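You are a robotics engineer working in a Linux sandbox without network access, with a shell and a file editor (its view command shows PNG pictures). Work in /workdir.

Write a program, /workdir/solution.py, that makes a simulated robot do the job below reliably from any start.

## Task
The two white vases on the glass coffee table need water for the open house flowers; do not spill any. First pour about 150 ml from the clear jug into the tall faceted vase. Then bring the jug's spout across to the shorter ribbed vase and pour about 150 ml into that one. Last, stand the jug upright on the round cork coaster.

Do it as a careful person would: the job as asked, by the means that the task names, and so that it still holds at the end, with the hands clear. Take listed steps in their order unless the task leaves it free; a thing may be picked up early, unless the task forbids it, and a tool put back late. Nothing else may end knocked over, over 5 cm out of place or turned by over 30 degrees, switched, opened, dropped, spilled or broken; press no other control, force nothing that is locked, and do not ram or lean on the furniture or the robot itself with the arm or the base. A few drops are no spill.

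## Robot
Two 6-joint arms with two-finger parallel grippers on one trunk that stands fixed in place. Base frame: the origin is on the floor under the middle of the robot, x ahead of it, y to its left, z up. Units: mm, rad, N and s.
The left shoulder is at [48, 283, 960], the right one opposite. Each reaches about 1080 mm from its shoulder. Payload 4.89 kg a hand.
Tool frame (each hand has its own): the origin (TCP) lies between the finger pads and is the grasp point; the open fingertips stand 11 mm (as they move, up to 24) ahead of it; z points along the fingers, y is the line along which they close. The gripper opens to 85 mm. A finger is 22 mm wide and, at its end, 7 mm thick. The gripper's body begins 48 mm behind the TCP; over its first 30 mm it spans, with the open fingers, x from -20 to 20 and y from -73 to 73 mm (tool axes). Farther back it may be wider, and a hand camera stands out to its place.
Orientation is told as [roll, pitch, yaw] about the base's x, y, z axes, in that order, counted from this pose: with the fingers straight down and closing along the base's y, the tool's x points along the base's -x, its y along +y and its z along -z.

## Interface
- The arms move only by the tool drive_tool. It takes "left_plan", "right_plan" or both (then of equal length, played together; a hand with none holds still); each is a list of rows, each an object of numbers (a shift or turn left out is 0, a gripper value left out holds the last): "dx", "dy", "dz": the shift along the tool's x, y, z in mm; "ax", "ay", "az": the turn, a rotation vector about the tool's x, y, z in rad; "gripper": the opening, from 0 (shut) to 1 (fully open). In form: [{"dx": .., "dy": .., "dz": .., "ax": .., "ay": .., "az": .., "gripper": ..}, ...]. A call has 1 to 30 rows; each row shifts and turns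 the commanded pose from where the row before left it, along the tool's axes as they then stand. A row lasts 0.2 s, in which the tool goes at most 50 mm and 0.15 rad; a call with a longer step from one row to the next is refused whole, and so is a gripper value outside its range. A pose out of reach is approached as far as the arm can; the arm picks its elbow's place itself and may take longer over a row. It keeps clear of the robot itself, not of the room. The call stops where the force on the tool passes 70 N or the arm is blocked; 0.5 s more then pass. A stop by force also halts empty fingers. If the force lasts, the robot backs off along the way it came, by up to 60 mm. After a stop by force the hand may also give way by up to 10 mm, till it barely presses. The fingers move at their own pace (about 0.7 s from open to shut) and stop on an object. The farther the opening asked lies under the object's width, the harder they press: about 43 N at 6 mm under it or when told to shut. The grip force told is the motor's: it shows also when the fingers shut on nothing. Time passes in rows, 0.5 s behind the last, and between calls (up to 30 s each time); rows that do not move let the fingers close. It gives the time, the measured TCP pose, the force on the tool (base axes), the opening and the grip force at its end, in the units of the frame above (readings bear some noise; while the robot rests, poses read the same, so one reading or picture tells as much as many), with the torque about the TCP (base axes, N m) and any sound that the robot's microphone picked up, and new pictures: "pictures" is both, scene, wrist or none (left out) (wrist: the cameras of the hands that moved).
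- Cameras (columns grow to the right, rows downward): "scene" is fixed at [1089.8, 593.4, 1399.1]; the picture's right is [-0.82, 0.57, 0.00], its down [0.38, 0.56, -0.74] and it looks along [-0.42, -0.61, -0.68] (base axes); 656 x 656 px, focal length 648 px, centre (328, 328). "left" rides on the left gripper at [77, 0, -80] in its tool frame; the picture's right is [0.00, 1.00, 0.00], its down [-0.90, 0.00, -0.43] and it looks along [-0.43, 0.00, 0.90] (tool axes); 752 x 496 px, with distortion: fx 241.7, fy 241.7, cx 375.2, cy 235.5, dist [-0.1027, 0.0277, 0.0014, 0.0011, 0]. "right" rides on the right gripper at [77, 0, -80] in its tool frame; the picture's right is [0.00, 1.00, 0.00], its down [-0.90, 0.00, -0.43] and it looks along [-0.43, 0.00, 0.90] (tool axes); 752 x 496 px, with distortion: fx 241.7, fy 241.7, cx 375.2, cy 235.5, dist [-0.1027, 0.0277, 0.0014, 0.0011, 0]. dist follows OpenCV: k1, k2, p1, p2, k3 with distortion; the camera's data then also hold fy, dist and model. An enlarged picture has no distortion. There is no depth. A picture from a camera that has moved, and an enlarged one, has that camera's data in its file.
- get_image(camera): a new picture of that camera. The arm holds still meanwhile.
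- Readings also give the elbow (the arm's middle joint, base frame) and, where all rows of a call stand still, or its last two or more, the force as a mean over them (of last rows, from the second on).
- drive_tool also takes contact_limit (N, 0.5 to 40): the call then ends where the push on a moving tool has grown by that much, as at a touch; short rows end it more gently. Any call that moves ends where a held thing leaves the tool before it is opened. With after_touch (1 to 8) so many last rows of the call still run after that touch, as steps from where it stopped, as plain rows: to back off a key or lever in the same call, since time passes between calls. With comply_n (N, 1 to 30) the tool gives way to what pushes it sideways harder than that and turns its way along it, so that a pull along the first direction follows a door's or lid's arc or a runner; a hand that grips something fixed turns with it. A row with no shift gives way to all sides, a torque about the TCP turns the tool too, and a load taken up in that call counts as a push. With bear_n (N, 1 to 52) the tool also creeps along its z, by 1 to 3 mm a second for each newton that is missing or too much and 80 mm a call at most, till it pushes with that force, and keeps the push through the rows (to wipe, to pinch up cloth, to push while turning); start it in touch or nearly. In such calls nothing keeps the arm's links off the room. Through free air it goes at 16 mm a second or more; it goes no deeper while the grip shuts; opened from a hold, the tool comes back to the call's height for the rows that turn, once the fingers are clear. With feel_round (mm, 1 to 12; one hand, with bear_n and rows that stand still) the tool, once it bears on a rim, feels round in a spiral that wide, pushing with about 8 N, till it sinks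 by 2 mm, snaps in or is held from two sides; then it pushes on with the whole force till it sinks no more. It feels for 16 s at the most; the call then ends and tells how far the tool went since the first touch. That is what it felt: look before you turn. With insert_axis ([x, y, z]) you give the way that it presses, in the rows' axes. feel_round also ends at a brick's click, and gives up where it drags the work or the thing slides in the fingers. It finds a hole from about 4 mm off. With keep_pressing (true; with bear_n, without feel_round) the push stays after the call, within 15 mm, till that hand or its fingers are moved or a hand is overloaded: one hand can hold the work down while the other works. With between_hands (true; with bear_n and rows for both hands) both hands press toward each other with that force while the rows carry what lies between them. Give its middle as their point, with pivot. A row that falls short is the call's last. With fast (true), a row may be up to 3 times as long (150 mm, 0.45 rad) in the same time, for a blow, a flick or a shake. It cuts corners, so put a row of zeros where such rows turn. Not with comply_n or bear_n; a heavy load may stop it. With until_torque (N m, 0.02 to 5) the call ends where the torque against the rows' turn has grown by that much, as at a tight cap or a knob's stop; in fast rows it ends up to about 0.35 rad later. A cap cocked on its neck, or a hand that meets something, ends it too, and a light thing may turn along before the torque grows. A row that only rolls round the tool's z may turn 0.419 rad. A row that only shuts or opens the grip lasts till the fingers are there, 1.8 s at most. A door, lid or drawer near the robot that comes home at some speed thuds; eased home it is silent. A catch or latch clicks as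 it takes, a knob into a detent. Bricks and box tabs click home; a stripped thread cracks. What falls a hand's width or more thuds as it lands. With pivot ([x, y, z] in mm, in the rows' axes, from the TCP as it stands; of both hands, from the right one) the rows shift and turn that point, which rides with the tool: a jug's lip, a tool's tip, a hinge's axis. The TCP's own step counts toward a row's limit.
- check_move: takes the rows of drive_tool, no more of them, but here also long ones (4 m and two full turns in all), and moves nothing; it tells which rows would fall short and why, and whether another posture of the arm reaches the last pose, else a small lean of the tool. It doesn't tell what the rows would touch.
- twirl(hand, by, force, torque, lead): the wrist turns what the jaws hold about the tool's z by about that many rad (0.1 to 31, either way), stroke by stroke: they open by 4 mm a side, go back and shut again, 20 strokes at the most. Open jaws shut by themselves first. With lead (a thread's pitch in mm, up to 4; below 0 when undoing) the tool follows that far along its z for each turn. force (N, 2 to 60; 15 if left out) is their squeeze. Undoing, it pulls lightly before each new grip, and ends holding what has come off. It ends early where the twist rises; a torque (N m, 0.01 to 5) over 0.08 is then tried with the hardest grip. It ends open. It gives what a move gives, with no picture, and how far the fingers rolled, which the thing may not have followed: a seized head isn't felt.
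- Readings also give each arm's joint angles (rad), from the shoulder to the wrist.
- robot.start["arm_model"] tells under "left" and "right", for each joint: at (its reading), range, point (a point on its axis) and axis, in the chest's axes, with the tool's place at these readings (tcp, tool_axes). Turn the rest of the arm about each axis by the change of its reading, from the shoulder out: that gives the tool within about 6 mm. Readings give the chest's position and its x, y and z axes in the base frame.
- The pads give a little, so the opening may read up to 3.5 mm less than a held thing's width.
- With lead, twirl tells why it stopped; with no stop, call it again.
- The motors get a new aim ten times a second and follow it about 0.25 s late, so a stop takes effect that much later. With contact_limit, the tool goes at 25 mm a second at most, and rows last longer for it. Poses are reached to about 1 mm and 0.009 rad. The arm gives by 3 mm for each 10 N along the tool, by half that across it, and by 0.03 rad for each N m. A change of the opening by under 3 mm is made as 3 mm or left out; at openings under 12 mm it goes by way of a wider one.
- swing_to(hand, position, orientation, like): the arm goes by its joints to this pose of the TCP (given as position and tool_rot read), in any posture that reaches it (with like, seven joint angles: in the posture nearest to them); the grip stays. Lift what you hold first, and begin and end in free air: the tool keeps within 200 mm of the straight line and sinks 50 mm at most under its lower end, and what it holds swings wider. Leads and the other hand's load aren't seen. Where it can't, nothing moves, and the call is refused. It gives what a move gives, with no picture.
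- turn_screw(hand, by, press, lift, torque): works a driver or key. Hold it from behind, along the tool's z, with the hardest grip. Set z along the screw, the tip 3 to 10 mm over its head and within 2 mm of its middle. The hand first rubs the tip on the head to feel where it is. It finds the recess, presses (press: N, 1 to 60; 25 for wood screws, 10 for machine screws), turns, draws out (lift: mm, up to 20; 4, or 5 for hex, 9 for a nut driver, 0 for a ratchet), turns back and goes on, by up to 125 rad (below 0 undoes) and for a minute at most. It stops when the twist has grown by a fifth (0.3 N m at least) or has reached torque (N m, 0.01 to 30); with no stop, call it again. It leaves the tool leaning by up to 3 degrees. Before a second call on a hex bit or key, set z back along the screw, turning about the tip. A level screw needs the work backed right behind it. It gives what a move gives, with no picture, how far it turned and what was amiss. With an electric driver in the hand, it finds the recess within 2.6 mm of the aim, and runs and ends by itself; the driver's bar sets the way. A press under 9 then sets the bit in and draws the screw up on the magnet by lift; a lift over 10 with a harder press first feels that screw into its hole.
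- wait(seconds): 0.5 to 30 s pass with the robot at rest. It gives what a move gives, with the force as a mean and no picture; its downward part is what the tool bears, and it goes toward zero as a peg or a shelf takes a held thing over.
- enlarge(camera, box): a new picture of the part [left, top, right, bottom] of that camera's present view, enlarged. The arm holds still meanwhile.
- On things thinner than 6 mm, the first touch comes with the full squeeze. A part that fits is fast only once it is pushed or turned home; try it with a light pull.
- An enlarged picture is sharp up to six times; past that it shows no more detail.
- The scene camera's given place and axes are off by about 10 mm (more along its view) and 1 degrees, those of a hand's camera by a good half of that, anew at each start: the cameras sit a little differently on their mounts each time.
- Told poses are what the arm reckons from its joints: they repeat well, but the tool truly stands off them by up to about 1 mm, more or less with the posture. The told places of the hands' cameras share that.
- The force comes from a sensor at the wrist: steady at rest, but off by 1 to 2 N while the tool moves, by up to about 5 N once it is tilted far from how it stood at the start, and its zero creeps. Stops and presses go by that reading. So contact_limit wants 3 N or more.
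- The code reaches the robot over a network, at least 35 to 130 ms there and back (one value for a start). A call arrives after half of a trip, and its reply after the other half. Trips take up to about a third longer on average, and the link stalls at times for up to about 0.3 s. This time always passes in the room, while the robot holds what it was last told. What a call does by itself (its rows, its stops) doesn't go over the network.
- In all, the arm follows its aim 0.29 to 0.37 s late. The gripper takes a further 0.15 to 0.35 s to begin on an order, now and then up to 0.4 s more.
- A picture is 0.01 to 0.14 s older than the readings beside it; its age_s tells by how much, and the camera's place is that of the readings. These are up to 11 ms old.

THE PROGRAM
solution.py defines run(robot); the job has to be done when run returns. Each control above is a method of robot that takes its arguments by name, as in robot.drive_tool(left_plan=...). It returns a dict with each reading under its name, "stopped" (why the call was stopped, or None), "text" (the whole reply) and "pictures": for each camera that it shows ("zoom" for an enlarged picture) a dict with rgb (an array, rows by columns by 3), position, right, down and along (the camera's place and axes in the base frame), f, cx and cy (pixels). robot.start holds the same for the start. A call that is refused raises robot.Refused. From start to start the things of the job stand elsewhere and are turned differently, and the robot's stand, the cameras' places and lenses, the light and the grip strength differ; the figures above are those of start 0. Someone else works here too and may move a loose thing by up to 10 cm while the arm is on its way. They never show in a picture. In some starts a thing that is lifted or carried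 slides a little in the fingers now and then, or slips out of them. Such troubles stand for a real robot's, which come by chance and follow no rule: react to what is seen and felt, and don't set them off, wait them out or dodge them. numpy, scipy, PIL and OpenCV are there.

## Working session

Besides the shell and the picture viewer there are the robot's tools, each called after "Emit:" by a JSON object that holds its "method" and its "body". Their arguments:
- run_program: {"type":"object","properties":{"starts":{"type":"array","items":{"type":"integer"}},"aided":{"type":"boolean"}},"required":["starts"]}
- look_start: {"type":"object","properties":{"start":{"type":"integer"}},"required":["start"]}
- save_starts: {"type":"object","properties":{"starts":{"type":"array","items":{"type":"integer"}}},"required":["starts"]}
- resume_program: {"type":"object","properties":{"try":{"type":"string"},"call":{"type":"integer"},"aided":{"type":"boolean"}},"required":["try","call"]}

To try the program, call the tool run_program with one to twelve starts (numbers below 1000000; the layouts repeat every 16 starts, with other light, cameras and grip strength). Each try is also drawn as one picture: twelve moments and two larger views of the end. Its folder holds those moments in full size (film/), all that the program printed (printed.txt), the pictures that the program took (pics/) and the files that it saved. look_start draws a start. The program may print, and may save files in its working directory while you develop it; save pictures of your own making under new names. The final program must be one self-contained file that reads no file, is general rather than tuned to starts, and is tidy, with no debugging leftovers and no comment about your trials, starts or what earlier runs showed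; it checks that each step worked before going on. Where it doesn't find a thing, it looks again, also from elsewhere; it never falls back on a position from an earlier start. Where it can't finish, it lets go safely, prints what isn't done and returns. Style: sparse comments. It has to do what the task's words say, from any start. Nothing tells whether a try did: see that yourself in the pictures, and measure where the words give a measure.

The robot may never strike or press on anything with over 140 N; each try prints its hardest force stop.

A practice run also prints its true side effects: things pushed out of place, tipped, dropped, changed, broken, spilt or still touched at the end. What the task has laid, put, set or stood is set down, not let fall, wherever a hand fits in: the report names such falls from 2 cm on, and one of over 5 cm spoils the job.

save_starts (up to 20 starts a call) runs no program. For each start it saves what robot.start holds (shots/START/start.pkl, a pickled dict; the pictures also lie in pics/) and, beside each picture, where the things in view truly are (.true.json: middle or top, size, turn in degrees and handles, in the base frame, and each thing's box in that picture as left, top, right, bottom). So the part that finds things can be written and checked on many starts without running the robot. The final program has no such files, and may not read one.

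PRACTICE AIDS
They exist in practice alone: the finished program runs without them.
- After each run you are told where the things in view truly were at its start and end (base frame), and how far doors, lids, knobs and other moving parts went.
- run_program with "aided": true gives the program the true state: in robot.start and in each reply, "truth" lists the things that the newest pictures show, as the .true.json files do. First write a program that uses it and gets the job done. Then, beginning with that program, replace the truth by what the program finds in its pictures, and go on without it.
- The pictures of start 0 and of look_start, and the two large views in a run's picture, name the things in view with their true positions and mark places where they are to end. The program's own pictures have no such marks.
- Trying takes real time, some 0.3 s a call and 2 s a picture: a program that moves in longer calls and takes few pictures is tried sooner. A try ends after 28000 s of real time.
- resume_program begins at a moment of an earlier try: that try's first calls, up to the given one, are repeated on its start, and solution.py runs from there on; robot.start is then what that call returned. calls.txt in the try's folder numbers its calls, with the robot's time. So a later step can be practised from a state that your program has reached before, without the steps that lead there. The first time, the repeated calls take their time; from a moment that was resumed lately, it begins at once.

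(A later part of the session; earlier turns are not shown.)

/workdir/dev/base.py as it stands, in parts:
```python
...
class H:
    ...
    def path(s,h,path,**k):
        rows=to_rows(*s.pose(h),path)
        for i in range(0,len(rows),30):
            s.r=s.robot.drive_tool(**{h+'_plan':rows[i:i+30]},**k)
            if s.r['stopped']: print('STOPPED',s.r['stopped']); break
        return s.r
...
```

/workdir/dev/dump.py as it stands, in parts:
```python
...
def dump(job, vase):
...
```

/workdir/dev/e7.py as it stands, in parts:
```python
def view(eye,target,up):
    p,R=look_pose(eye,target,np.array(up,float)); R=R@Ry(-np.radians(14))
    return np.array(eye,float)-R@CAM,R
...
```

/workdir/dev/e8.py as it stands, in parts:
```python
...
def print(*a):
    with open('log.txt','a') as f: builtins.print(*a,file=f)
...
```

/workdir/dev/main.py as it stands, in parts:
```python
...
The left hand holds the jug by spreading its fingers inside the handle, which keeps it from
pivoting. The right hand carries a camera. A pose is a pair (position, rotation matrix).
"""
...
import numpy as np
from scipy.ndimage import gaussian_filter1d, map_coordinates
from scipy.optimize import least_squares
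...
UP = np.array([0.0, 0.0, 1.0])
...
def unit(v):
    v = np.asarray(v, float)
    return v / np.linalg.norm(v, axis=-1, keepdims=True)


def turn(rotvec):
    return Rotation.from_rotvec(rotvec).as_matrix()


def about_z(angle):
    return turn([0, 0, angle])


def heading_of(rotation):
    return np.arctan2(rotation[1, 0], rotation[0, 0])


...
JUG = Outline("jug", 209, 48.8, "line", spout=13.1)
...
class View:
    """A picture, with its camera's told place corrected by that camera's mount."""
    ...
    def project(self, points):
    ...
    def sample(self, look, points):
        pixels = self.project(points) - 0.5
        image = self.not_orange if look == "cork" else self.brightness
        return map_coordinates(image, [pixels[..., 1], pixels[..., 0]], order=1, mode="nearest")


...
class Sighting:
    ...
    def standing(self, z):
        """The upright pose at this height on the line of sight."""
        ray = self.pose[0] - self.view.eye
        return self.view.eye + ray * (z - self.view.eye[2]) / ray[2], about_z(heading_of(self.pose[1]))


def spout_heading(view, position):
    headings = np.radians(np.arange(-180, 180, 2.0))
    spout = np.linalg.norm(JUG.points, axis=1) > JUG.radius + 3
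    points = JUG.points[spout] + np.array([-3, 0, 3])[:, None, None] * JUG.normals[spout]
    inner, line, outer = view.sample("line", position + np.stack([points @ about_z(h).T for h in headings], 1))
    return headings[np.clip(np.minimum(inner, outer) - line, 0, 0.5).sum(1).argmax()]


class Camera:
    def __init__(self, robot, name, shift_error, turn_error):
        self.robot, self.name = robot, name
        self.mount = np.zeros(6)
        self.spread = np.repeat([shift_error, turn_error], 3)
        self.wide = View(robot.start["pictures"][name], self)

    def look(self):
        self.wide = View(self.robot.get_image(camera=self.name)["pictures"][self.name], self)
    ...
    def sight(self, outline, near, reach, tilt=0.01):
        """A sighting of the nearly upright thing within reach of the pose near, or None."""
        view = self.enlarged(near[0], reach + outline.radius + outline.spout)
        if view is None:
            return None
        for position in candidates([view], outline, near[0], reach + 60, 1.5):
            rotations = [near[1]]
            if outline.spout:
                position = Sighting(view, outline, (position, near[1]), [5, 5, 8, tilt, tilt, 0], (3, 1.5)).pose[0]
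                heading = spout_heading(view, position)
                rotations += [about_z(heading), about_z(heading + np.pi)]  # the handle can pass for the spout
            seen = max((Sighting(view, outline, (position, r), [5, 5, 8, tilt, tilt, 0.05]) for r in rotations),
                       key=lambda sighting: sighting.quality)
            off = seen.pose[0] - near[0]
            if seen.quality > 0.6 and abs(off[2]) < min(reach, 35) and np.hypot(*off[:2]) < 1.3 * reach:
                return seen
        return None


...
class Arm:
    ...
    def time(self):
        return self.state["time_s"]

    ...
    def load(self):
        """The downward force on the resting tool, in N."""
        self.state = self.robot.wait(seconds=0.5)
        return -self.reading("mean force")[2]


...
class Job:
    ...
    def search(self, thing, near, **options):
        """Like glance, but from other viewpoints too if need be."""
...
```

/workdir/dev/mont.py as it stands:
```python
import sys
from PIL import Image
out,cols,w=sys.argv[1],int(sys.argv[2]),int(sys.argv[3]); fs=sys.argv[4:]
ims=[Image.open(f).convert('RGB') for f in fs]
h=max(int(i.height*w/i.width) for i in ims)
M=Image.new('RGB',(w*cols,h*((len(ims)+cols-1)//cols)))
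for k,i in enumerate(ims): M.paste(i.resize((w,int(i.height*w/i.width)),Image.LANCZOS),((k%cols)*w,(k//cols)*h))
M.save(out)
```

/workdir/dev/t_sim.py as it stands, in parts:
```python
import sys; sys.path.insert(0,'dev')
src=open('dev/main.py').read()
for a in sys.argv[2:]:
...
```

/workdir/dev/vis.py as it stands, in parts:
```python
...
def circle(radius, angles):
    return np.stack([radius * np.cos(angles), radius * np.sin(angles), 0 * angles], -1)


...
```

```bash
cd /workdir; grep -a -v "^ w" runs/018_start52/log.txt | cut -c1-170; grep -a "MOVED\|ERR" runs/01[78]_*/log.txt | awk -F'ERR' '{print $1 ~ /MOVED/ ? $0 : substr($1,1,40) $2}' | tail -70
```

```text
   sight left jug 28.0 0.93 [-3.61 -1.88  2.34] [-3.73 -2.03] [   0.     1.5 -174.3]
   sight right jug 28.0 0.9 [9.16 0.66 0.83] [9.16 1.24] [  -0.3   -0.6 -174. ]
   sight scene jug 84.0 0.97 [ -6.96 -16.66   3.47] [ -7.48 -18.29] [   1.3    0.2 -173.8]
   sight left tall f 28.0 1.0 [-0.64 -1.38 -0.13] [-0.73 -1.3 ] [ 0.   0.2 -0. ]
   sight right tall f 28.0 1.0 [11.14  2.69 -0.76] [10.58  2.45] [-0.1  0.  -0. ]
   sight scene tall f 84.0 1.0 [ -5.26 -16.24   3.81] [ -4.11 -19.39] [-1.4 -0.   0. ]
   sight left ribbed 28.0 0.98 [-4.84 -0.31  4.9 ] [-2.7  -3.89] [2.4 1.9 0.1]
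   sight right ribbed 28.0 0.94 [ 7.49 -0.23  4.63] [9.55 0.05] [ 0.2  1.1 -0. ]
   sight scene ribbed 84.0 0.95 [ -8.21 -14.06  14.21] [ -6.06 -26.63] [1.3 0.9 0. ]
   sight left coaste 28.0 1.0 [-11.07  -2.42  -2.43] [-11.06  -0.48] [-1.8  0.5 -0.1]
   sight right coaste 28.0 1.0 [ 2.56  0.3  -5.49] [2.39 1.48] [-2.1  0.2 -0.1]
   sight scene coaste 84.0 NONE
   sight left jug 28.0 0.92 [0.6  5.05 0.13] [0.61 5.  ] [   0.5    0.5 -174. ]
   sight right jug 28.0 0.9 [9.68 5.03 5.77] [ 9.29 11.44] [  -0.2   -0.4 -172.8]
   sight left tall f 28.0 0.99 [ 0.11  5.98 -1.  ] [-0.93  7.11] [0.4 0.1 0. ]
   sight right tall f 28.0 0.99 [8.56 8.65 1.41] [9.5  9.77] [-0.2 -0.2 -0. ]
   sight left ribbed 28.0 0.9 [-0.08  7.86  0.24] [0.07 7.58] [1.8 1.  0.1]
   sight right ribbed 28.0 0.84 [6.01 5.89 8.81] [9.38 9.97] [ 0.5  1.8 -0.1]
   sight left coaste 28.0 0.99 [ 2.78  7.69 -2.91] [ 2.58 10.9 ] [-1.6  0.  -0. ]
   sight right coaste 28.0 NONE
calib 0.77 {'jug': 'lrslr', 'tall': 'lrslr', 'ribb': 'lrslr', 'coas': 'lrl'} [ 2.75  0.82  3.61 -0.25  0.1  -0.5 ] [-2.06 -5.47 -1.95  0.07  0.39 -0.22] [-4.61 -1.12 -4.5
place jug [681.  229.1 669.6] [   0.     0.  -173.7] ERR [-0.63 -1.32  0.58] 0.3
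place tall faceted vase [1016.3   13.3  740. ] [ 0.   0.  -3.6] ERR [-0.66  0.29 -0.97] 
place ribbed vase [921.5 -97.6 657.1] [ 0.   0.  -5.6] ERR [-0.47  0.36  0.12] 
place coaster [ 708.3 -284.   466.2] [0.  0.  0.9] ERR [0.27 1.01 0.18] 
grip 24.7 55 55.1 [ 0.  -0.3  0.5]
   sight right jug 20 0.91 [ 0.82 -3.03  2.13] [ 0.65 -0.68] [   0.    -0.6 -172.1]
   sight scene jug 20 0.92 [ 0.08 -0.33 -0.86] [0.21 0.06] [   0.3   -0.1 -173.4]
grip 34.5 0 21.8 [2.3 1.4 0.4]
grip 45.9 35 35.5 [ 0.2 -0.5 -0.1]
   sight right jug 20 0.88 [-0.33 -1.91 -1.41] [-0.21 -3.46] [ -0.1  -0.2 106.4]
   sight scene jug 20 0.94 [-2.04 -5.36 -6.53] [-1.08 -2.41] [  1.5   0.9 106.6]
MOVED jug [680.4 226.2 669.6] [  0.    0.  106.5]
grip 57.9 25 24.4 [-0.2 -2.3  3.4]
   sight right jug 20 0.91 [ 0.3   0.88 -1.15] [ 0.39 -0.39] [ -0.1  -0.3 106.4]
   sight scene jug 20 0.94 [-1.52 -2.66 -7.19] [-0.47  0.59] [  1.6   1.  106.6]
   sight right jug 20 0.91 [ 0.26  0.89 -1.17] [ 0.36 -0.4 ] [ -0.1  -0.3 106.4]
   sight scene jug 20 0.95 [-1.49 -2.6  -7.07] [-0.45  0.59] [  1.4   1.  106.6]
   sight right jug 20 0.9 [ 0.2   0.15 -0.53] [ 0.24 -0.44] [ -0.3  -0.2 106.3]
   sight scene jug 20 0.93 [-1.99 -3.64 -9.76] [-0.56  0.77] [  2.2   0.9 106.6]
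grip 79.8 85 72.5 [-1.4  0.6  5.3]
   sight right jug 25 0.83 [ 0.88  0.19 -3.17] [ 1.16 -3.55] [ -0.7   2.8 105.6]
   sight scene jug 25 0.88 [ -1.21  -4.72 -10.34] [0.4  0.14] [  1.3   3.7 105.8]
hold 86.1 [-0.7 -0.4 -2.2] [ 0.9  1.4 -0.8] open 72.5
heading 50.0
   sight right jug 25 0.82 [ 2.09 -3.91 -0.13] [ 2.16 -4.2 ] [-1.2 -0.4 49.5]
   sight scene jug 25 0.88 [-0.53 -2.99 -4.24] [ 1.14 -0.44] [-0.9  1.3 49.7]
hold 99.9 [-0.7 -1.7 -3.4] [ 0.   1.8 -1.1] open 72.5
heading 40.0
   sight right ribbed 20 NONE
   sight scene ribbed 20 0.96 [-0.59  3.86  4.86] [ 0.17 -0.27] [ 2.2  1.  -5.5]
   sight right tall f 20 1.0 [ 0.82  0.44 -0.94] [ 0.21 -0.31] [-0.2 -0.1 -3.6]
   sight scene tall f 20 1.0 [ 0.11 -0.56 -0.95] [-0.18  0.19] [-0.3  0.  -3.6]
   sight right jug 25 0.92 [ 3.11  0.88 -0.59] [3.   0.66] [ 0.5 -1.3 38.8]
   sight scene jug 25 0.95 [ 3.89 -1.18  2.12] [ 3.86 -3.84] [-0.2  0.1 39.7]
hold 228.9 [ 1.3 -4.  -1. ] [ 0.1  1.1 -2.1] open 72.5
   sight right ribbed 20 0.78 [-1.12 -2.09  4.34] [ 0.52 -0.07] [ 1.1  2.1 -5.7]
   sight scene ribbed 20 0.99 [-0.34  2.87  3.65] [ 0.23 -0.23] [ 2.1  0.9 -5.5]
   sight right ribbed 20 NONE
   sight scene ribbed 20 0.96 [-0.33  3.06  3.8 ] [ 0.27 -0.17] [ 2.3  0.7 -5.5]
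   sight right coaste 20 NONE
   sight scene coaste 20 1.0 [ 0.89 -3.5  -1.93] [ 1.06 -1.81] [-2.2  0.3  0.8]
   sight right jug 25 0.62 [ 0.94  0.54 -2.96] [1.03 0.05] [ 0.7  2.7 55.6]
   sight scene jug 25 NONE
hold 341.0 [ 2.6 -4.5 -4.5] [ 1.3  3.8 -1.5] open 72.5
   sight right coaste 20 NONE
   sight scene coaste 20 1.0 [ 0.89 -3.54 -1.97] [ 1.06 -1.81] [-2.2  0.3  0.8]
   sight right coaste 20 NONE
   sight scene coaste 20 NONE
   sight right coaste 130 NONE
   sight scene coaste 130 NONE
stopped stopped in row 12 (left hand): the force on the tool changed by as much as was asked; the commanded pose now lies on the row's line, as far along as the tool got 
grip 355.0 35 34.8 [ 0.6 -2.2  3.4]
   sight right jug 20 NONE
   sight scene jug 20 0.95 [9.8  2.79 2.63] [ 9.54 -0.12] [-0.1  0.5 55.3]
MOVED jug [ 717.8 -284.1  675.2] [ 0.   0.  55.3]
runs/017_start45/log.txt:place ribbed va [-0.23  0.31 -0.56] 
runs/017_start45/log.txt:place coaster [ [ 0.4  -0.05 -2.7 ] 
runs/017_start46/log.txt:place jug [732. [-1.15  0.38  1.13] -0.2
runs/017_start46/log.txt:place tall face [-1.75  0.79 -0.11] 
runs/017_start46/log.txt:place ribbed va [-2.17  1.35  0.74] 
runs/017_start46/log.txt:place coaster [ [-1.58  1.5  -0.19] 
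runs/017_start47/log.txt:place jug [639. [ 0.12 -0.25  1.38] -0.3
runs/017_start47/log.txt:place tall face [ 0.17 -1.26  0.62] 
runs/017_start47/log.txt:place ribbed va [-0.82 -0.61  0.88] 
runs/017_start47/log.txt:place coaster [ [-0.88  0.69 -0.85] 
runs/017_start48/log.txt:place jug [700. [ 1.54 -1.31  1.12] -0.2
runs/017_start48/log.txt:place tall face [ 0.6  -1.14  0.56] 
runs/017_start48/log.txt:place ribbed va [ 0.31 -0.85  0.99] 
runs/017_start48/log.txt:place coaster [ [ 0.88 -1.39 -0.74] 
runs/017_start48/log.txt:MOVED jug [703.2 298.1 670.1] [ 0.   0.  54.2]
runs/017_start49/log.txt:place jug [755. [-0.72 -1.61  1.05] 0.2
runs/017_start49/log.txt:place tall face [-0.86  1.19  0.08] 
runs/017_start49/log.txt:place ribbed va [-0.24  0.81  0.89] 
runs/017_start49/log.txt:place coaster [ [ 0.67 -0.93 -0.9 ] 
runs/018_start50/log.txt:place jug [780. [ 0.33 -0.47  0.95] -0.3
runs/018_start50/log.txt:place tall face [0.14 0.46 0.14] 
runs/018_start50/log.txt:place ribbed va [-0.06  0.55  0.65] 
runs/018_start50/log.txt:place coaster [ [ 0.17  0.17 -1.17] 
runs/018_start51/log.txt:place jug [608. [ 2.71 -0.53  0.21] -0.6
runs/018_start51/log.txt:place ribbed va [ 1.    0.26 -0.  ] 
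runs/018_start51/log.txt:place coaster [ [ 1.69  0.2  -0.84] 
runs/018_start51/log.txt:place tall face [-1.07 -0.31  0.61] 
runs/018_start51/log.txt:MOVED jug [614.7 422.1 669.2] [   0.     0.  -125.3]
runs/018_start51/log.txt:MOVED jug [614.5 422.1 669.2] [ 0.   0.  60.2]
runs/018_start51/log.txt:MOVED jug [614.4 421.6 669.2] [ 0.   0.  76.4]
runs/018_start51/log.txt:MOVED jug [614.5 421.1 669.2] [ 0.   0.  88.1]
runs/018_start51/log.txt:MOVED jug [614.3 421.7 669.2] [ 0.   0.  94.5]
runs/018_start52/log.txt:place jug [681. [-0.63 -1.32  0.58] 0.3
runs/018_start52/log.txt:place tall face [-0.66  0.29 -0.97] 
runs/018_start52/log.txt:place ribbed va [-0.47  0.36  0.12] 
runs/018_start52/log.txt:place coaster [ [0.27 1.01 0.18] 
runs/018_start52/log.txt:MOVED jug [680.4 226.2 669.6] [  0.    0.  106.5]
runs/018_start52/log.txt:MOVED jug [ 717.8 -284.1  675.2] [ 0.   0.  55.3]
runs/018_start53/log.txt:place jug [653. [-0.13 -1.75  0.8 ] -0.1
runs/018_start53/log.txt:place tall face [-0.08 -0.48 -0.33] 
runs/018_start53/log.txt:place ribbed va [-0.19 -0.7  -0.01] 
runs/018_start53/log.txt:place coaster [ [-0.14 -1.14 -1.11] 
runs/018_start53/log.txt:MOVED jug [623.1 -84.1 673.9] [ 0.   0.  54.6]
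runs/018_start54/log.txt:place jug [600. [ 1.15 -0.54  0.67] -0.3
runs/018_start54/log.txt:place tall face [ 0.15  0.44 -0.34] 
runs/018_start54/log.txt:place ribbed va [ 0.2   0.55 -0.21] 
runs/018_start54/log.txt:place coaster [ [ 1.38  0.69 -0.73] 
runs/018_start54/log.txt:MOVED jug [573.5 -38.5 674.3] [ 0.   0.  45.3]
runs/018_start55/log.txt:place jug [755. [ 0.55 -1.29  1.18] -0.2
runs/018_start55/log.txt:place tall face [-0.47  1.33  0.65] 
runs/018_start55/log.txt:place ribbed va [0.6  1.74 1.28] 
runs/018_start55/log.txt:place coaster [ [ 2.06  1.14 -0.43] 
runs/018_start55/log.txt:MOVED jug [753.5 319.7 670.2] [  0.    0.  106.3]
runs/018_start56/log.txt:place jug [715. [0.66 2.09 0.89] -0.5
runs/018_start56/log.txt:place tall face [0.12 1.6  0.65] 
runs/018_start56/log.txt:place ribbed va [-0.5   2.15  1.14] 
runs/018_start56/log.txt:place coaster [ [-0.61  2.6  -1.62] 
runs/018_start56/log.txt:MOVED jug [681.1 -16.6 673.4] [ 0.   0.  54.7]
runs/018_start57/log.txt:place jug [729. [-0.81 -2.15  0.23] -0.2
runs/018_start57/log.txt:place tall face [-2.13 -0.67 -0.12] 
runs/018_start57/log.txt:place ribbed va [-1.68 -0.38  0.91] 
runs/018_start57/log.txt:place coaster [ [-0.55 -1.17 -1.17] 
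runs/018_start58/log.txt:place jug [582. [ 1.29 -0.07  0.43] -0.2
runs/018_start58/log.txt:place tall face [ 0.69  0.9  -0.49] 
runs/018_start58/log.txt:place ribbed va [0.57 1.3  0.38] 
runs/018_start58/log.txt:place coaster [ [ 1.06  0.78 -1.23] 
runs/018_start59/log.txt:place jug [731. [ 1.33 -0.81 -0.22] -0.4
runs/018_start59/log.txt:place tall face [ 0.47 -0.85 -0.42] 
runs/018_start59/log.txt:place ribbed va [ 0.28 -0.38 -0.04] 
runs/018_start59/log.txt:place coaster [ [ 1.25  0.22 -1.87] 
```

View /workdir/runs/018_start52/film.png

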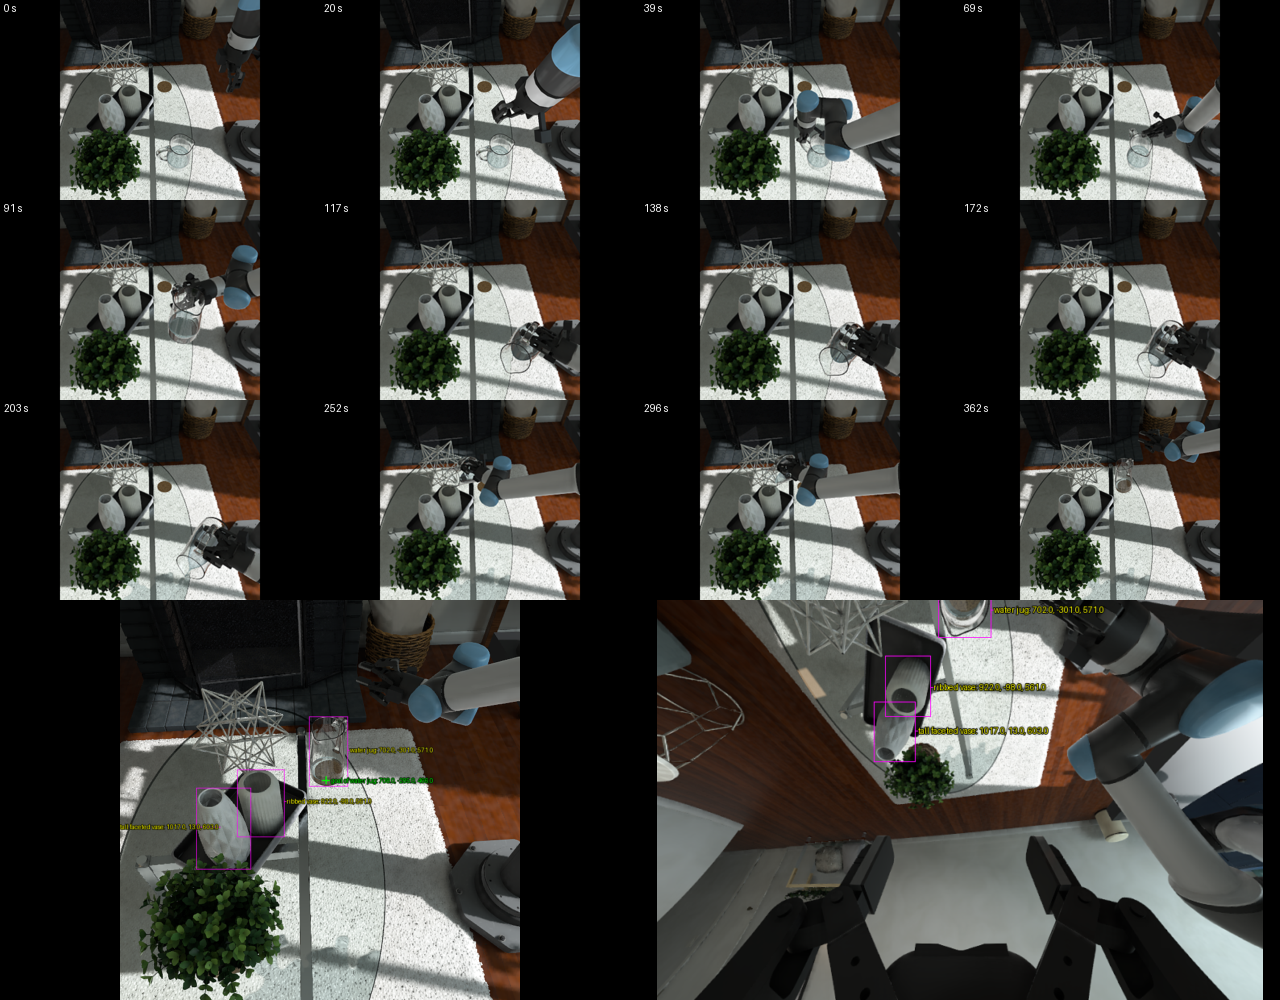

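```bash
cd /workdir && grep -a -v "^ w" runs/018_start51/log.txt | sed -n '20,90p' | cut -c1-260; grep -a "^stopped" runs/01[78]_*/log.txt | cut -c1-60,190-300 | head -40
```

```text
   sight right jug 28.0 NONE
   sight left tall f 28.0 1.0 [  0.39 -10.67 -13.22] [-9.34 -1.29] [0.8 0.3 0. ]
   sight right tall f 28.0 0.81 [  1.65 -25.35  20.49] [11.2  -2.46] [ 2.1  2.7 -0. ]
   sight scene tall f 84.0 0.74 [ -7.7  -39.32  29.05] [ -1.33 -14.38] [-1.4  3.9  0.1]
   sight left ribbed 28.0 0.96 [-6.02  7.88 -7.76] [-7.91 13.74] [3.7 1.8 0.1]
   sight right ribbed 28.0 0.84 [5.92 5.86 4.56] [6.41 9.44] [-2.5  0.7 -0.1]
   sight left coaste 28.0 1.0 [ -5.63   8.41 -14.28] [-3.04 16.91] [-1.   0.9 -0. ]
   sight right coaste 28.0 1.0 [ 5.81 12.11 -2.98] [ 6.48 10.59] [1.8 0.4 0.1]
calib 0.88 {'jug': 'lrs', 'ribb': 'lrlr', 'coas': 'lrslr', 'tall': 'lr'} [ 5.74 -0.64 -5.72 -0.64  0.42 -0.01] [ 0.8  -1.98  4.76  0.06  0.27 -0.31] [ 4.85 -2.89 11.19  0.03  0.36 -0.5 ]
place jug [608.8 424.5 669.2] [  0.    0.  -78.6] ERR [ 2.71 -0.53  0.21] -0.6
place ribbed vase [774.   76.3 657. ] [ 0.   0.  -7.5] ERR [ 1.    0.26 -0.  ] 
place coaster [556.7  28.2 465.2] [ 0.   0.  -4.9] ERR [ 1.69  0.2  -0.84] 
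place tall faceted vase [922.9 156.7 741.6] [ 0.  0. -2.] ERR [-1.07 -0.31  0.61] 
grip 26.3 55 55.2 [0.3 0.3 0.8]
   sight right jug 20 0.87 [-0.29  6.11 -4.69] [ 0.71 -0.82] [ -0.    0.9 -79. ]
   sight scene jug 20 NONE
grip 37.4 0 21.9 [-1.7  1.4  0.7]
grip 58.7 35 35.7 [ 0.2 -0.2 -0.3]
   sight right jug 20 0.64 [ 4.85  4.9  -4.96] [ 5.86 -2.42] [  -0.6   -0.5 -125.3]
   sight scene jug 20 NONE
MOVED jug [614.7 422.1 669.2] [   0.     0.  -125.3]
grip 68.2 55 55.5 [0.  0.1 0.1]
   sight right jug 20 0.68 [-1.12  8.03 -5.27] [-0.04  0.25] [  -0.6   -0.4 -125.4]
   sight scene jug 20 NONE
grip 78.7 0 0.0 [ 0.5 -0.2  0.6]
grip 80.3 35 34.8 [ 0.4 -0.4  0.8]
   sight right jug 20 0.66 [-0.54  2.74 -1.85] [-0.16  0.01] [ 0.  -0.4 60.2]
   sight scene jug 20 NONE
MOVED jug [614.5 422.1 669.2] [ 0.   0.  60.2]
grip 91.8 55 54.9 [ 0.6 -0.5  0.2]
   sight right jug 20 0.71 [-0.54  2.34 -1.96] [-0.14 -0.54] [ 0.1  0.2 76.4]
   sight scene jug 20 NONE
MOVED jug [614.4 421.6 669.2] [ 0.   0.  76.4]
grip 94.9 55 54.9 [-0.3  0.3  0. ]
   sight right jug 20 0.78 [-0.16  1.83 -1.54] [ 0.16 -0.44] [ 0.1  0.7 88.1]
   sight scene jug 20 NONE
MOVED jug [614.5 421.1 669.2] [ 0.   0.  88.1]
grip 101.2 25 24.9 [0.8 0.8 1.5]
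   sight right jug 20 0.88 [-0.8   5.1  -3.06] [-0.17  0.59] [ 0.2 -0.1 94.5]
   sight scene jug 20 NONE
MOVED jug [614.3 421.7 669.2] [ 0.   0.  94.5]
grip 104.2 25 24.9 [1.3 0.7 1. ]
   sight right jug 20 0.88 [-0.54  4.72 -3.1 ] [0.09 0.15] [ 0.2 -0.1 94.5]
   sight scene jug 20 NONE
   sight right jug 20 0.88 [-0.53  4.08 -2.83] [ 0.05 -0.09] [ 0.2 -0.1 94.6]
   sight scene jug 20 NONE
   sight right jug 20 0.86 [ 0.56  2.8  -2.39] [ 1.05 -0.72] [ 0.1 -0.  96.7]
   sight scene jug 20 NONE
grip 127.3 85 72.0 [1.6 3.6 5. ]
   sight right jug 25 0.78 [ 3.73  0.69 -3.47] [ 4.47 -4.78] [ 0.4  3.2 95. ]
   sight scene jug 25 NONE
hold 133.8 [ 0.6 -3.4 -3.3] [0.7 1.2 0.6] open 72.3
heading 50.0
   sight right jug 25 0.82 [ 1.21 -2.13  0.68] [ 0.85 -0.56] [-0.4 -0.1 48.7]
   sight scene jug 25 NONE
hold 147.0 [ 0.8 -4.3 -3.4] [-0.   1.1 -0.8] open 72.3
heading 40.0
   sight right ribbed 20 0.81 [ 0.05 -1.13  1.09] [ 0.16 -0.27] [-2.8  0.3 -7.6]
   sight scene ribbed 20 NONE
   sight right tall f 20 0.8 [ -6.42 -16.6   15.38] [0.64 0.6 ] [ 1.9  2.8 -2. ]
   sight scene tall f 20 NONE
   sight right jug 25 0.87 [-0.4   4.94 -0.34] [-0.32  4.65] [ 0.8  0.5 39.3]
   sight scene jug 25 NONE
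hold 272.4 [ 2.5 -3.  -1. ] [ 0.9  1.5 -1.1] open 72.9
   sight right ribbed 20 0.8 [ 0.1  -1.4   1.36] [ 0.24 -0.33] [-2.8  0.4 -7.6]
   sight scene ribbed 20 NONE
   sight right ribbed 20 0.64 [-1.02 -6.41  7.8 ] [-0.23 -0.29] [-3.6  0.1 -7.7]
   sight scene ribbed 20 NONE
   sight right coaste 20 1.0 [-1.06  2.67 -5.84] [ 0.27 -0.3 ] [ 1.7  0.6 -4.8]
   sight scene coaste 20 1.0 [-1.58  2.67 -6.32] [ 0.   -0.21] [ 1.6  0.9 -4.8]
   sight right jug 25 0.88 [ 0.3   2.31 -3.24] [ 1.66 -0.84] [ 0.3 -0.1 43.5]
runs/017_start44/log.txt:stopped stopped in row 6 (left hand got [ 678.  -132.1  592. ] [ -89.5    1.7 -123. ] [-4.1 -3.5 -1.6]
runs/017_start45/log.txt:stopped stopped in row 7 (left hand got [ 681.  -119.4  591.9] [ -89.7    1.8 -123. ] [ 4.9  2.  -4.8]
runs/017_start46/log.txt:stopped stopped in row 9 (left hand got [671.8 -69.1 591.4] [ -89.5    2.  -123.5] [2.6 0.5 1.8]
runs/017_start47/log.txt:stopped stopped in row 2 (left hand got [577.8  -1.6 591.5] [ -89.5    1.8 -123.2] [-0.1  0.5 -0.1]
runs/017_start48/log.txt:stopped stopped in row 5 (left hand got [687.4  14.8 592.1] [ -89.5    1.9 -122.6] [2.  0.8 3.3]
runs/017_start49/log.txt:stopped stopped in row 5 (left hand got [695.7 -53.8 592.1] [ -89.3    1.8 -123.5] [ 1.6 -0.8  2.8]
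runs/018_start50/log.txt:stopped stopped in row 6 (left hand got [720.4  23.4 591.9] [ -89.5    1.5 -123.4] [ 2.3 -1.3 -0.7]
runs/018_start51/log.txt:stopped stopped in row 3 (left hand got [514.8 -30.4 592.1] [ -89.2    1.8 -132.4] [ 1.2 -0.2  2.9]
runs/018_start52/log.txt:stopped stopped in row 12 (left hanl got [ 680.  -346.8  591. ] [ -88.9    4.1 -123.8] [ 1.5 -2.4  3.2]
runs/018_start53/log.txt:stopped stopped in row 3 (left hand got [ 591.5 -145.4  591. ] [ -89.4    1.8 -122.7] [-3.7 -1.2  0.4]
runs/018_start54/log.txt:stopped stopped in row 7 (left hand got [530.3 -96.1 591.8] [ -89.3    2.3 -132.9] [3.2 0.6 0.8]
runs/018_start55/log.txt:stopped stopped in row 3 (left hand got [ 669.  -247.1  592.1] [ -90.1    2.1 -122.4] [ 2.9 -1.2 -1.6]
runs/018_start56/log.txt:stopped stopped in row 3 (left hand got [650.9 -81.6 591.4] [ -90.1    1.7 -123.4] [-0.4 -0.6  4.8]
runs/018_start57/log.txt:stopped stopped in row 5 (left hand got [665.6 -81.2 591.7] [ -89.3    1.8 -122.8] [-1.7 -1.8  0.5]
runs/018_start58/log.txt:stopped stopped in row 3 (left hand got [514.8 -33.6 591.9] [ -89.6    2.4 -131.7] [2.  5.2 2.6]
runs/018_start59/log.txt:stopped stopped in row 9 (left hand got [677.6  29.8 591.7] [ -89.4    1.7 -122.9] [-2.   3.   0.2]
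```

```bash
cd /workdir && grep -n "enlarge" runs/018_start51/calls.txt | sed -n '24,45p' | tr '\n' ';'; ls runs/018_start51/pics/*zoom.png | sed -n '24,45p' | tr '\n' ' '; python3 dev/mont.py pics/m51.png 4 400 runs/018_start51/pics/000_scene.png $(ls runs/018_start51/pics/*zoom.png | sed -n '26,36p')
```

```text
32:32 22.3 s enlarge;33:33 22.5 s enlarge;34:34 22.6 s enlarge;35:35 22.8 s enlarge;40:40 26.4 s enlarge;41:41 26.6 s enlarge;50:50 64.2 s enlarge;51:51 64.4 s enlarge;54:54 68.3 s enlarge;55:55 68.5 s enlarge;61:61 85.8 s enlarge;62:62 86.0 s enlarge;65:65 92.0 s enlarge;66:66 92.1 s enlarge;69:69 95.0 s enlarge;70:70 95.2 s enlarge;73:73 101.3 s enlarge;74:74 101.6 s enlarge;77:77 104.3 s enlarge;78:78 104.5 s enlarge;80:80 115.9 s enlarge;81:81 116.0 s enlarge;runs/018_start51/pics/035_zoom.png runs/018_start51/pics/036_zoom.png runs/018_start51/pics/037_zoom.png runs/018_start51/pics/038_zoom.png runs/018_start51/pics/043_zoom.png runs/018_start51/pics/044_zoom.png runs/018_start51/pics/058_zoom.png runs/018_start51/pics/059_zoom.png runs/018_start51/pics/063_zoom.png runs/018_start51/pics/064_zoom.png runs/018_start51/pics/072_zoom.png runs/018_start51/pics/073_zoom.png runs/018_start51/pics/077_zoom.png runs/018_start51/pics/078_zoom.png runs/018_start51/pics/081_zoom.png runs/018_start51/pics/082_zoom.png runs/018_start51/pics/086_zoom.png runs/018_start51/pics/087_zoom.png runs/018_start51/pics/090_zoom.png runs/018_start51/pics/091_zoom.png runs/018_start51/pics/094_zoom.png runs/018_start51/pics/095_zoom.png 
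```

View /workdir/pics/m51.png

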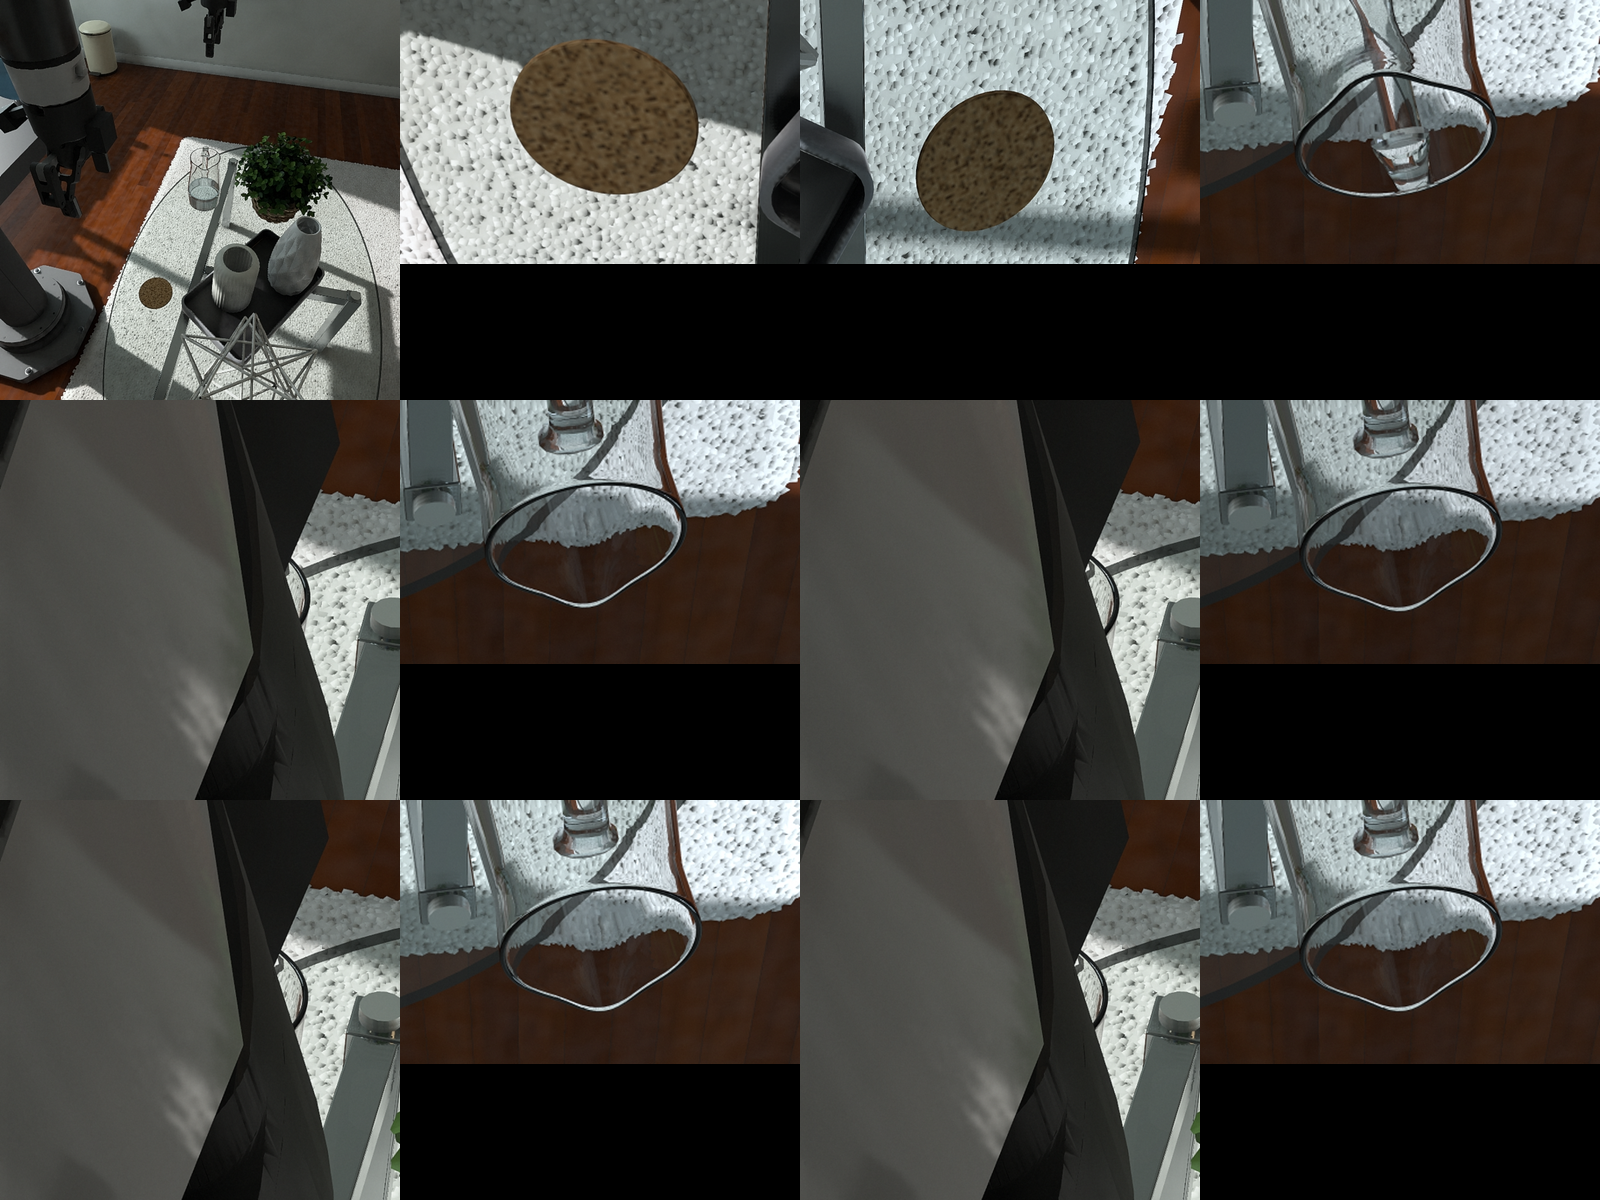

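```bash
cd /workdir && cat runs/018_start51/pics/058_zoom.json; echo; cat runs/018_start51/pics/000_right.json; echo; cat > dev/mkset.py <<'E'
import sys,glob,json,re,pickle; sys.path.insert(0,'dev')
from main import *
from PIL import Image
S=[]
for d in sorted(glob.glob('runs/01[2578]_*')):
    log=open(d+'/log.txt',errors='ignore').read()
    num=lambda s:np.array([float(v) for v in re.findall(r'-?\d+\.?\d*',s)])
    m=re.search(r'^calib .*?\} (.*)$',log,re.M); mounts=num(m[1]).reshape(3,6)/[1,1,1,57,57,57]
    first=num(re.search(r'^place jug (.*?) ERR',log,re.M)[1]); pre=log[:log.index('\nhold')]
    mv=re.findall(r'^MOVED jug (.*)$',pre,re.M); last=num(mv[-1]) if mv else first
    calls=[l.split() for l in open(d+'/calls.txt') if l[0].isdigit()]
    tz=[float(c[1]) for c in calls if c[3]=='enlarge']; files=sorted(glob.glob(d+'/pics/*zoom.png'))
    tg=float(re.search(r'^grip (\S+) 85',log,re.M)[1]); tt=re.search(r'^grip (\S+) 0 2',log,re.M); tt=float(tt[1]) if tt else 1e9
    for t,f in zip(tz,files):
        if t>tg: break
        c=json.load(open(f[:-3]+'json')); p=first if t<tt else last
        pic={k:(np.array(v,float) if isinstance(v,list) else v) for k,v in c.items()}
        pos=pic['position']; k=2 if np.linalg.norm(pos-json.load(open(d+'/pics/000_scene.json'))['position'])<1 else int(pos[1]<0)
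        class C: mount=mounts[k]
        pic['rgb']=np.array(Image.open(f).convert('RGB')); v=View(pic,C)
        if np.linalg.norm(v.project(p[:3])/v.size-.5)<.17: S.append((f,k,mounts[k],p[:3],np.radians(p[5]),c))
print(len(S),np.bincount([s[1] for s in S])); pickle.dump(S,open('dev/set.pkl','wb'))
E
python3 dev/mkset.py
```

```text
{"position": [720.4, -340.7, 1188.7], "right": [-0.9809, 0.1943, 0.0117], "down": [0.1247, 0.5812, 0.8041], "along": [0.1494, 0.7902, -0.5943], "f": 3325.0, "cx": -552.0, "cy": 207.0, "age_s": 0.047}
{"position": [474.2, -103.1, 1112.4], "right": [0.0011, 1.0, -0.0002], "down": [0.9025, -0.0009, 0.4308], "along": [0.4308, -0.0007, -0.9025], "f": 241.7, "cx": 375.2, "cy": 235.5, "fy": 241.7, "dist": [-0.1027, 0.0277, 0.0014, 0.0011, 0], "model": "radial", "age_s": 0.038}
270 [ 41 129 100]
```

```bash
cd /workdir && cat > dev/t_jug.py <<'E'
import sys,pickle,time as T; sys.path.insert(0,'dev')
src=open('dev/main.py').read()
for a in sys.argv[2:]:
    x,y=a.split('=>'); assert x in src,x; src=src.replace(x,y)
exec(src)
from PIL import Image
np.set_printoptions(precision=2,suppress=True,linewidth=200)
S=pickle.load(open('dev/set.pkl','rb')); out=[]; rng=np.random.default_rng(0); t0=T.time()
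for f,k,mount,p,h,c in S:
    pic={k:(np.array(v,float) if isinstance(v,list) else v) for k,v in c.items()}; pic['rgb']=np.array(Image.open(f).convert('RGB'))
    cam=Camera.__new__(Camera); cam.mount=mount; v=View(pic,cam); cam.enlarged=lambda *a:v
    s=cam.sight(JUG,(p+np.r_[rng.uniform(-8,8,2),0],about_z(h+rng.uniform(.5,5.8))),20)
    if s is None: out.append((k,0,np.nan,np.nan)); continue
    q=s.standing(p[2]); out.append((k,s.quality,np.linalg.norm(q[0]-p),np.degrees(heading_of(q[1]@about_z(-h)))))
o=np.array(out); pickle.dump(o,open(f'/tmp/jug_{sys.argv[1]}.pkl','wb')); ok=o[:,1]>0; bad=ok&((o[:,2]>5)|(abs(o[:,3])>4))
g=ok&~bad
print(sys.argv[1],'none',(~ok).sum(),'bad',bad.sum(),'good: q',np.percentile(o[g,1],[2,10,50]),'pos',np.percentile(o[g,2],[50,90]),'head',np.percentile(abs(o[g,3]),[50,90]),round((T.time()-t0)/len(S),2))
for i in np.where(bad)[0]: print('   ',S[i][0],o[i])
print('   none:',' '.join(S[i][0][14:-9].replace('/pics/',':')+'lrs'[S[i][1]] for i in np.where(~ok)[0]))
E
OMP_NUM_THREADS=1 python3 dev/t_jug.py base
```

```text
base none 10 bad 18 good: q [0.8  0.87 0.93] pos [0.3  0.72] head [0.31 0.69] 0.11
    runs/015_start35/pics/050_zoom.png [  1.     0.65   0.26 139.  ]
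    runs/015_start35/pics/055_zoom.png [   1.      0.69    0.74 -104.14]
    runs/015_start35/pics/059_zoom.png [   1.      0.67    1.16 -117.51]
    runs/015_start35/pics/062_zoom.png [ 1.    0.68  1.27 21.94]
    runs/015_start39/pics/007_zoom.png [  1.     0.73   0.59 -59.11]
    runs/017_start45/pics/025_zoom.png [   1.      0.69    2.14 -123.61]
    runs/017_start45/pics/037_zoom.png [   1.      0.69    1.94 -124.17]
    runs/017_start45/pics/041_zoom.png [   1.      0.69    2.29 -122.22]
    runs/017_start45/pics/044_zoom.png [   1.      0.64    2.06 -124.  ]
    runs/018_start51/pics/058_zoom.png [  1.     0.72   0.27 -18.54]
    runs/018_start51/pics/063_zoom.png [  1.     0.72   0.35 -94.31]
    runs/018_start51/pics/072_zoom.png [  1.     0.67   0.54 140.15]
    runs/018_start51/pics/077_zoom.png [  1.     0.72   0.25 -17.85]
    runs/018_start51/pics/081_zoom.png [  1.     0.68   0.5  140.41]
    runs/018_start51/pics/086_zoom.png [  1.     0.68   0.45 140.31]
    runs/018_start51/pics/090_zoom.png [  1.     0.71   0.22 -16.83]
    runs/018_start51/pics/094_zoom.png [  1.     0.7    0.3  -18.51]
    runs/018_start51/pics/097_zoom.png [  1.     0.68   1.46 139.32]
   none: 51:044s 51:059s 51:064s 51:073s 51:078s 51:082s 51:087s 51:091s 51:095s 51:098s
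```

```bash
cd /workdir && export OMP_NUM_THREADS=1 OPENBLAS_NUM_THREADS=1
A='np.clip(np.minimum(inner, outer) - line, 0, 0.5).sum(1)=>np.clip(np.abs(line - np.clip(line, np.minimum(inner, outer), np.maximum(inner, outer))), 0, 0.5).sum(1)'
B='response = 80 * gaussian_filter1d(profile, 9, order=2)=>response = 80 * np.abs(gaussian_filter1d(profile, 9, order=2))'
C='response = 80 * gaussian_filter1d(profile, 9, order=2)=>response = 80 * gaussian_filter1d(profile, 9, order=2); response = np.maximum(response, -0.6 * response)'
(python3 dev/t_jug.py A "$A"; python3 dev/t_jug.py AC "$A" "$C") > /tmp/a.txt & python3 dev/t_jug.py AB "$A" "$B" > /tmp/b.txt; wait; cat /tmp/a.txt /tmp/b.txt
```

```text
A none 10 bad 3 good: q [0.78 0.86 0.92] pos [0.3  0.76] head [0.31 0.71] 0.12
    runs/015_start35/pics/059_zoom.png [   1.      0.67    1.16 -117.51]
    runs/015_start39/pics/007_zoom.png [  1.     0.73   0.59 -59.11]
    runs/017_start45/pics/037_zoom.png [1.   0.7  0.85 6.83]
   none: 51:044s 51:059s 51:064s 51:073s 51:078s 51:082s 51:087s 51:091s 51:095s 51:098s
AC none 10 bad 1 good: q [0.75 0.82 0.92] pos [0.31 0.92] head [0.33 0.89] 0.12
    runs/018_start55/pics/007_zoom.png [  1.     0.76   1.33 -57.82]
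   none: 51:044s 51:059s 51:064s 51:073s 51:078s 51:082s 51:087s 51:091s 51:095s 51:098s
AB none 21 bad 2 good: q [0.74 0.81 0.92] pos [0.31 0.86] head [0.33 0.82] 0.13
    runs/015_start35/pics/037_zoom.png [  2.     0.8    2.82 -36.33]
    runs/018_start55/pics/007_zoom.png [  1.     0.72   1.43 -58.51]
   none: 35:024r 51:031r 51:043r 51:044s 51:058r 51:059s 51:063r 51:064s 51:072r 51:073s 51:077r 51:078s 51:081r 51:082s 51:086r 51:087s 51:090r 51:091s 51:094r 51:095s 51:098s
```

```bash
cd /workdir && python3 - <<'E'
s=open('dev/main.py').read()
def rep(a,b):
    global s
    assert s.count(a)==1,(s.count(a),a)
    s=s.replace(a,b)
a=s.index('def spout_heading('); b=s.index('class Camera:')
s=s[:a]+'''def spout_headings(view, position):
    """The likeliest headings of the spout: there the rim's line, dark or bright, leaves the circle."""
    headings = np.radians(np.arange(-180, 180, 2.0))
    spout = np.linalg.norm(JUG.points, axis=1) > JUG.radius + 3
    rotations = turn(np.outer(headings, UP))

    def contrast(points, normals):
        across = points + np.array([-3, 0, 3])[:, None, None] * normals
        inner, line, outer = view.sample("line", position + np.einsum("hij,kpj->khpi", rotations, across))
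        return np.minimum(np.abs(line - np.median([inner, line, outer], 0)), 0.5).sum(1)

    outward = unit(JUG.points[spout])
    scores = contrast(JUG.points[spout], JUG.normals[spout]) - 0.7 * contrast(JUG.radius * outward, outward)
    peaks = np.flatnonzero(scores == maximum_filter1d(scores, 15, mode="wrap"))
    return headings[peaks[np.argsort(-scores[peaks])[:4]]]


'''+s[b:]
rep('''                heading = spout_heading(view, position)
                rotations += [about_z(heading), about_z(heading + np.pi)]  # the handle can pass for the spout
''','''                rotations += [about_z(heading) for heading in spout_headings(view, position)]
''')
rep('gaussian_filter1d, map_coordinates','gaussian_filter1d, map_coordinates, maximum_filter1d')
open('dev/main.py','w').write(s)
E
export OMP_NUM_THREADS=1 OPENBLAS_NUM_THREADS=1
C='response = 80 * gaussian_filter1d(profile, 9, order=2)=>response = 80 * gaussian_filter1d(profile, 9, order=2); response = np.maximum(response, -0.5 * response)'
(python3 dev/t_jug.py N; python3 dev/t_jug.py N1 ':4]]]=>:1]]]') > /tmp/a.txt & (python3 dev/t_jug.py NC "$C";  python3 dev/t_jug.py N0 '0.7 * contrast=>0 * contrast') > /tmp/b.txt; wait; cat /tmp/a.txt /tmp/b.txt
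```

```text
N none 10 bad 3 good: q [0.77 0.86 0.92] pos [0.3  0.73] head [0.31 0.69] 0.15
    runs/015_start35/pics/059_zoom.png [   1.      0.67    1.16 -117.51]
    runs/017_start45/pics/025_zoom.png [1.   0.7  0.86 6.67]
    runs/017_start45/pics/037_zoom.png [1.   0.7  0.85 6.83]
   none: 51:044s 51:059s 51:064s 51:073s 51:078s 51:082s 51:087s 51:091s 51:095s 51:098s
N1 none 10 bad 3 good: q [0.77 0.86 0.92] pos [0.3  0.73] head [0.31 0.69] 0.09
    runs/015_start35/pics/059_zoom.png [   1.      0.67    1.16 -117.51]
    runs/017_start45/pics/025_zoom.png [1.   0.7  0.86 6.67]
    runs/017_start45/pics/037_zoom.png [1.   0.7  0.85 6.83]
   none: 51:044s 51:059s 51:064s 51:073s 51:078s 51:082s 51:087s 51:091s 51:095s 51:098s
NC none 10 bad 0 good: q [0.78 0.85 0.92] pos [0.3  0.79] head [0.31 0.74] 0.16
   none: 51:044s 51:059s 51:064s 51:073s 51:078s 51:082s 51:087s 51:091s 51:095s 51:098s
N0 none 10 bad 2 good: q [0.78 0.86 0.92] pos [0.3  0.76] head [0.31 0.7 ] 0.15
    runs/015_start35/pics/059_zoom.png [   1.      0.67    1.16 -117.51]
    runs/017_start45/pics/037_zoom.png [1.   0.7  0.85 6.83]
   none: 51:044s 51:059s 51:064s 51:073s 51:078s 51:082s 51:087s 51:091s 51:095s 51:098s
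```

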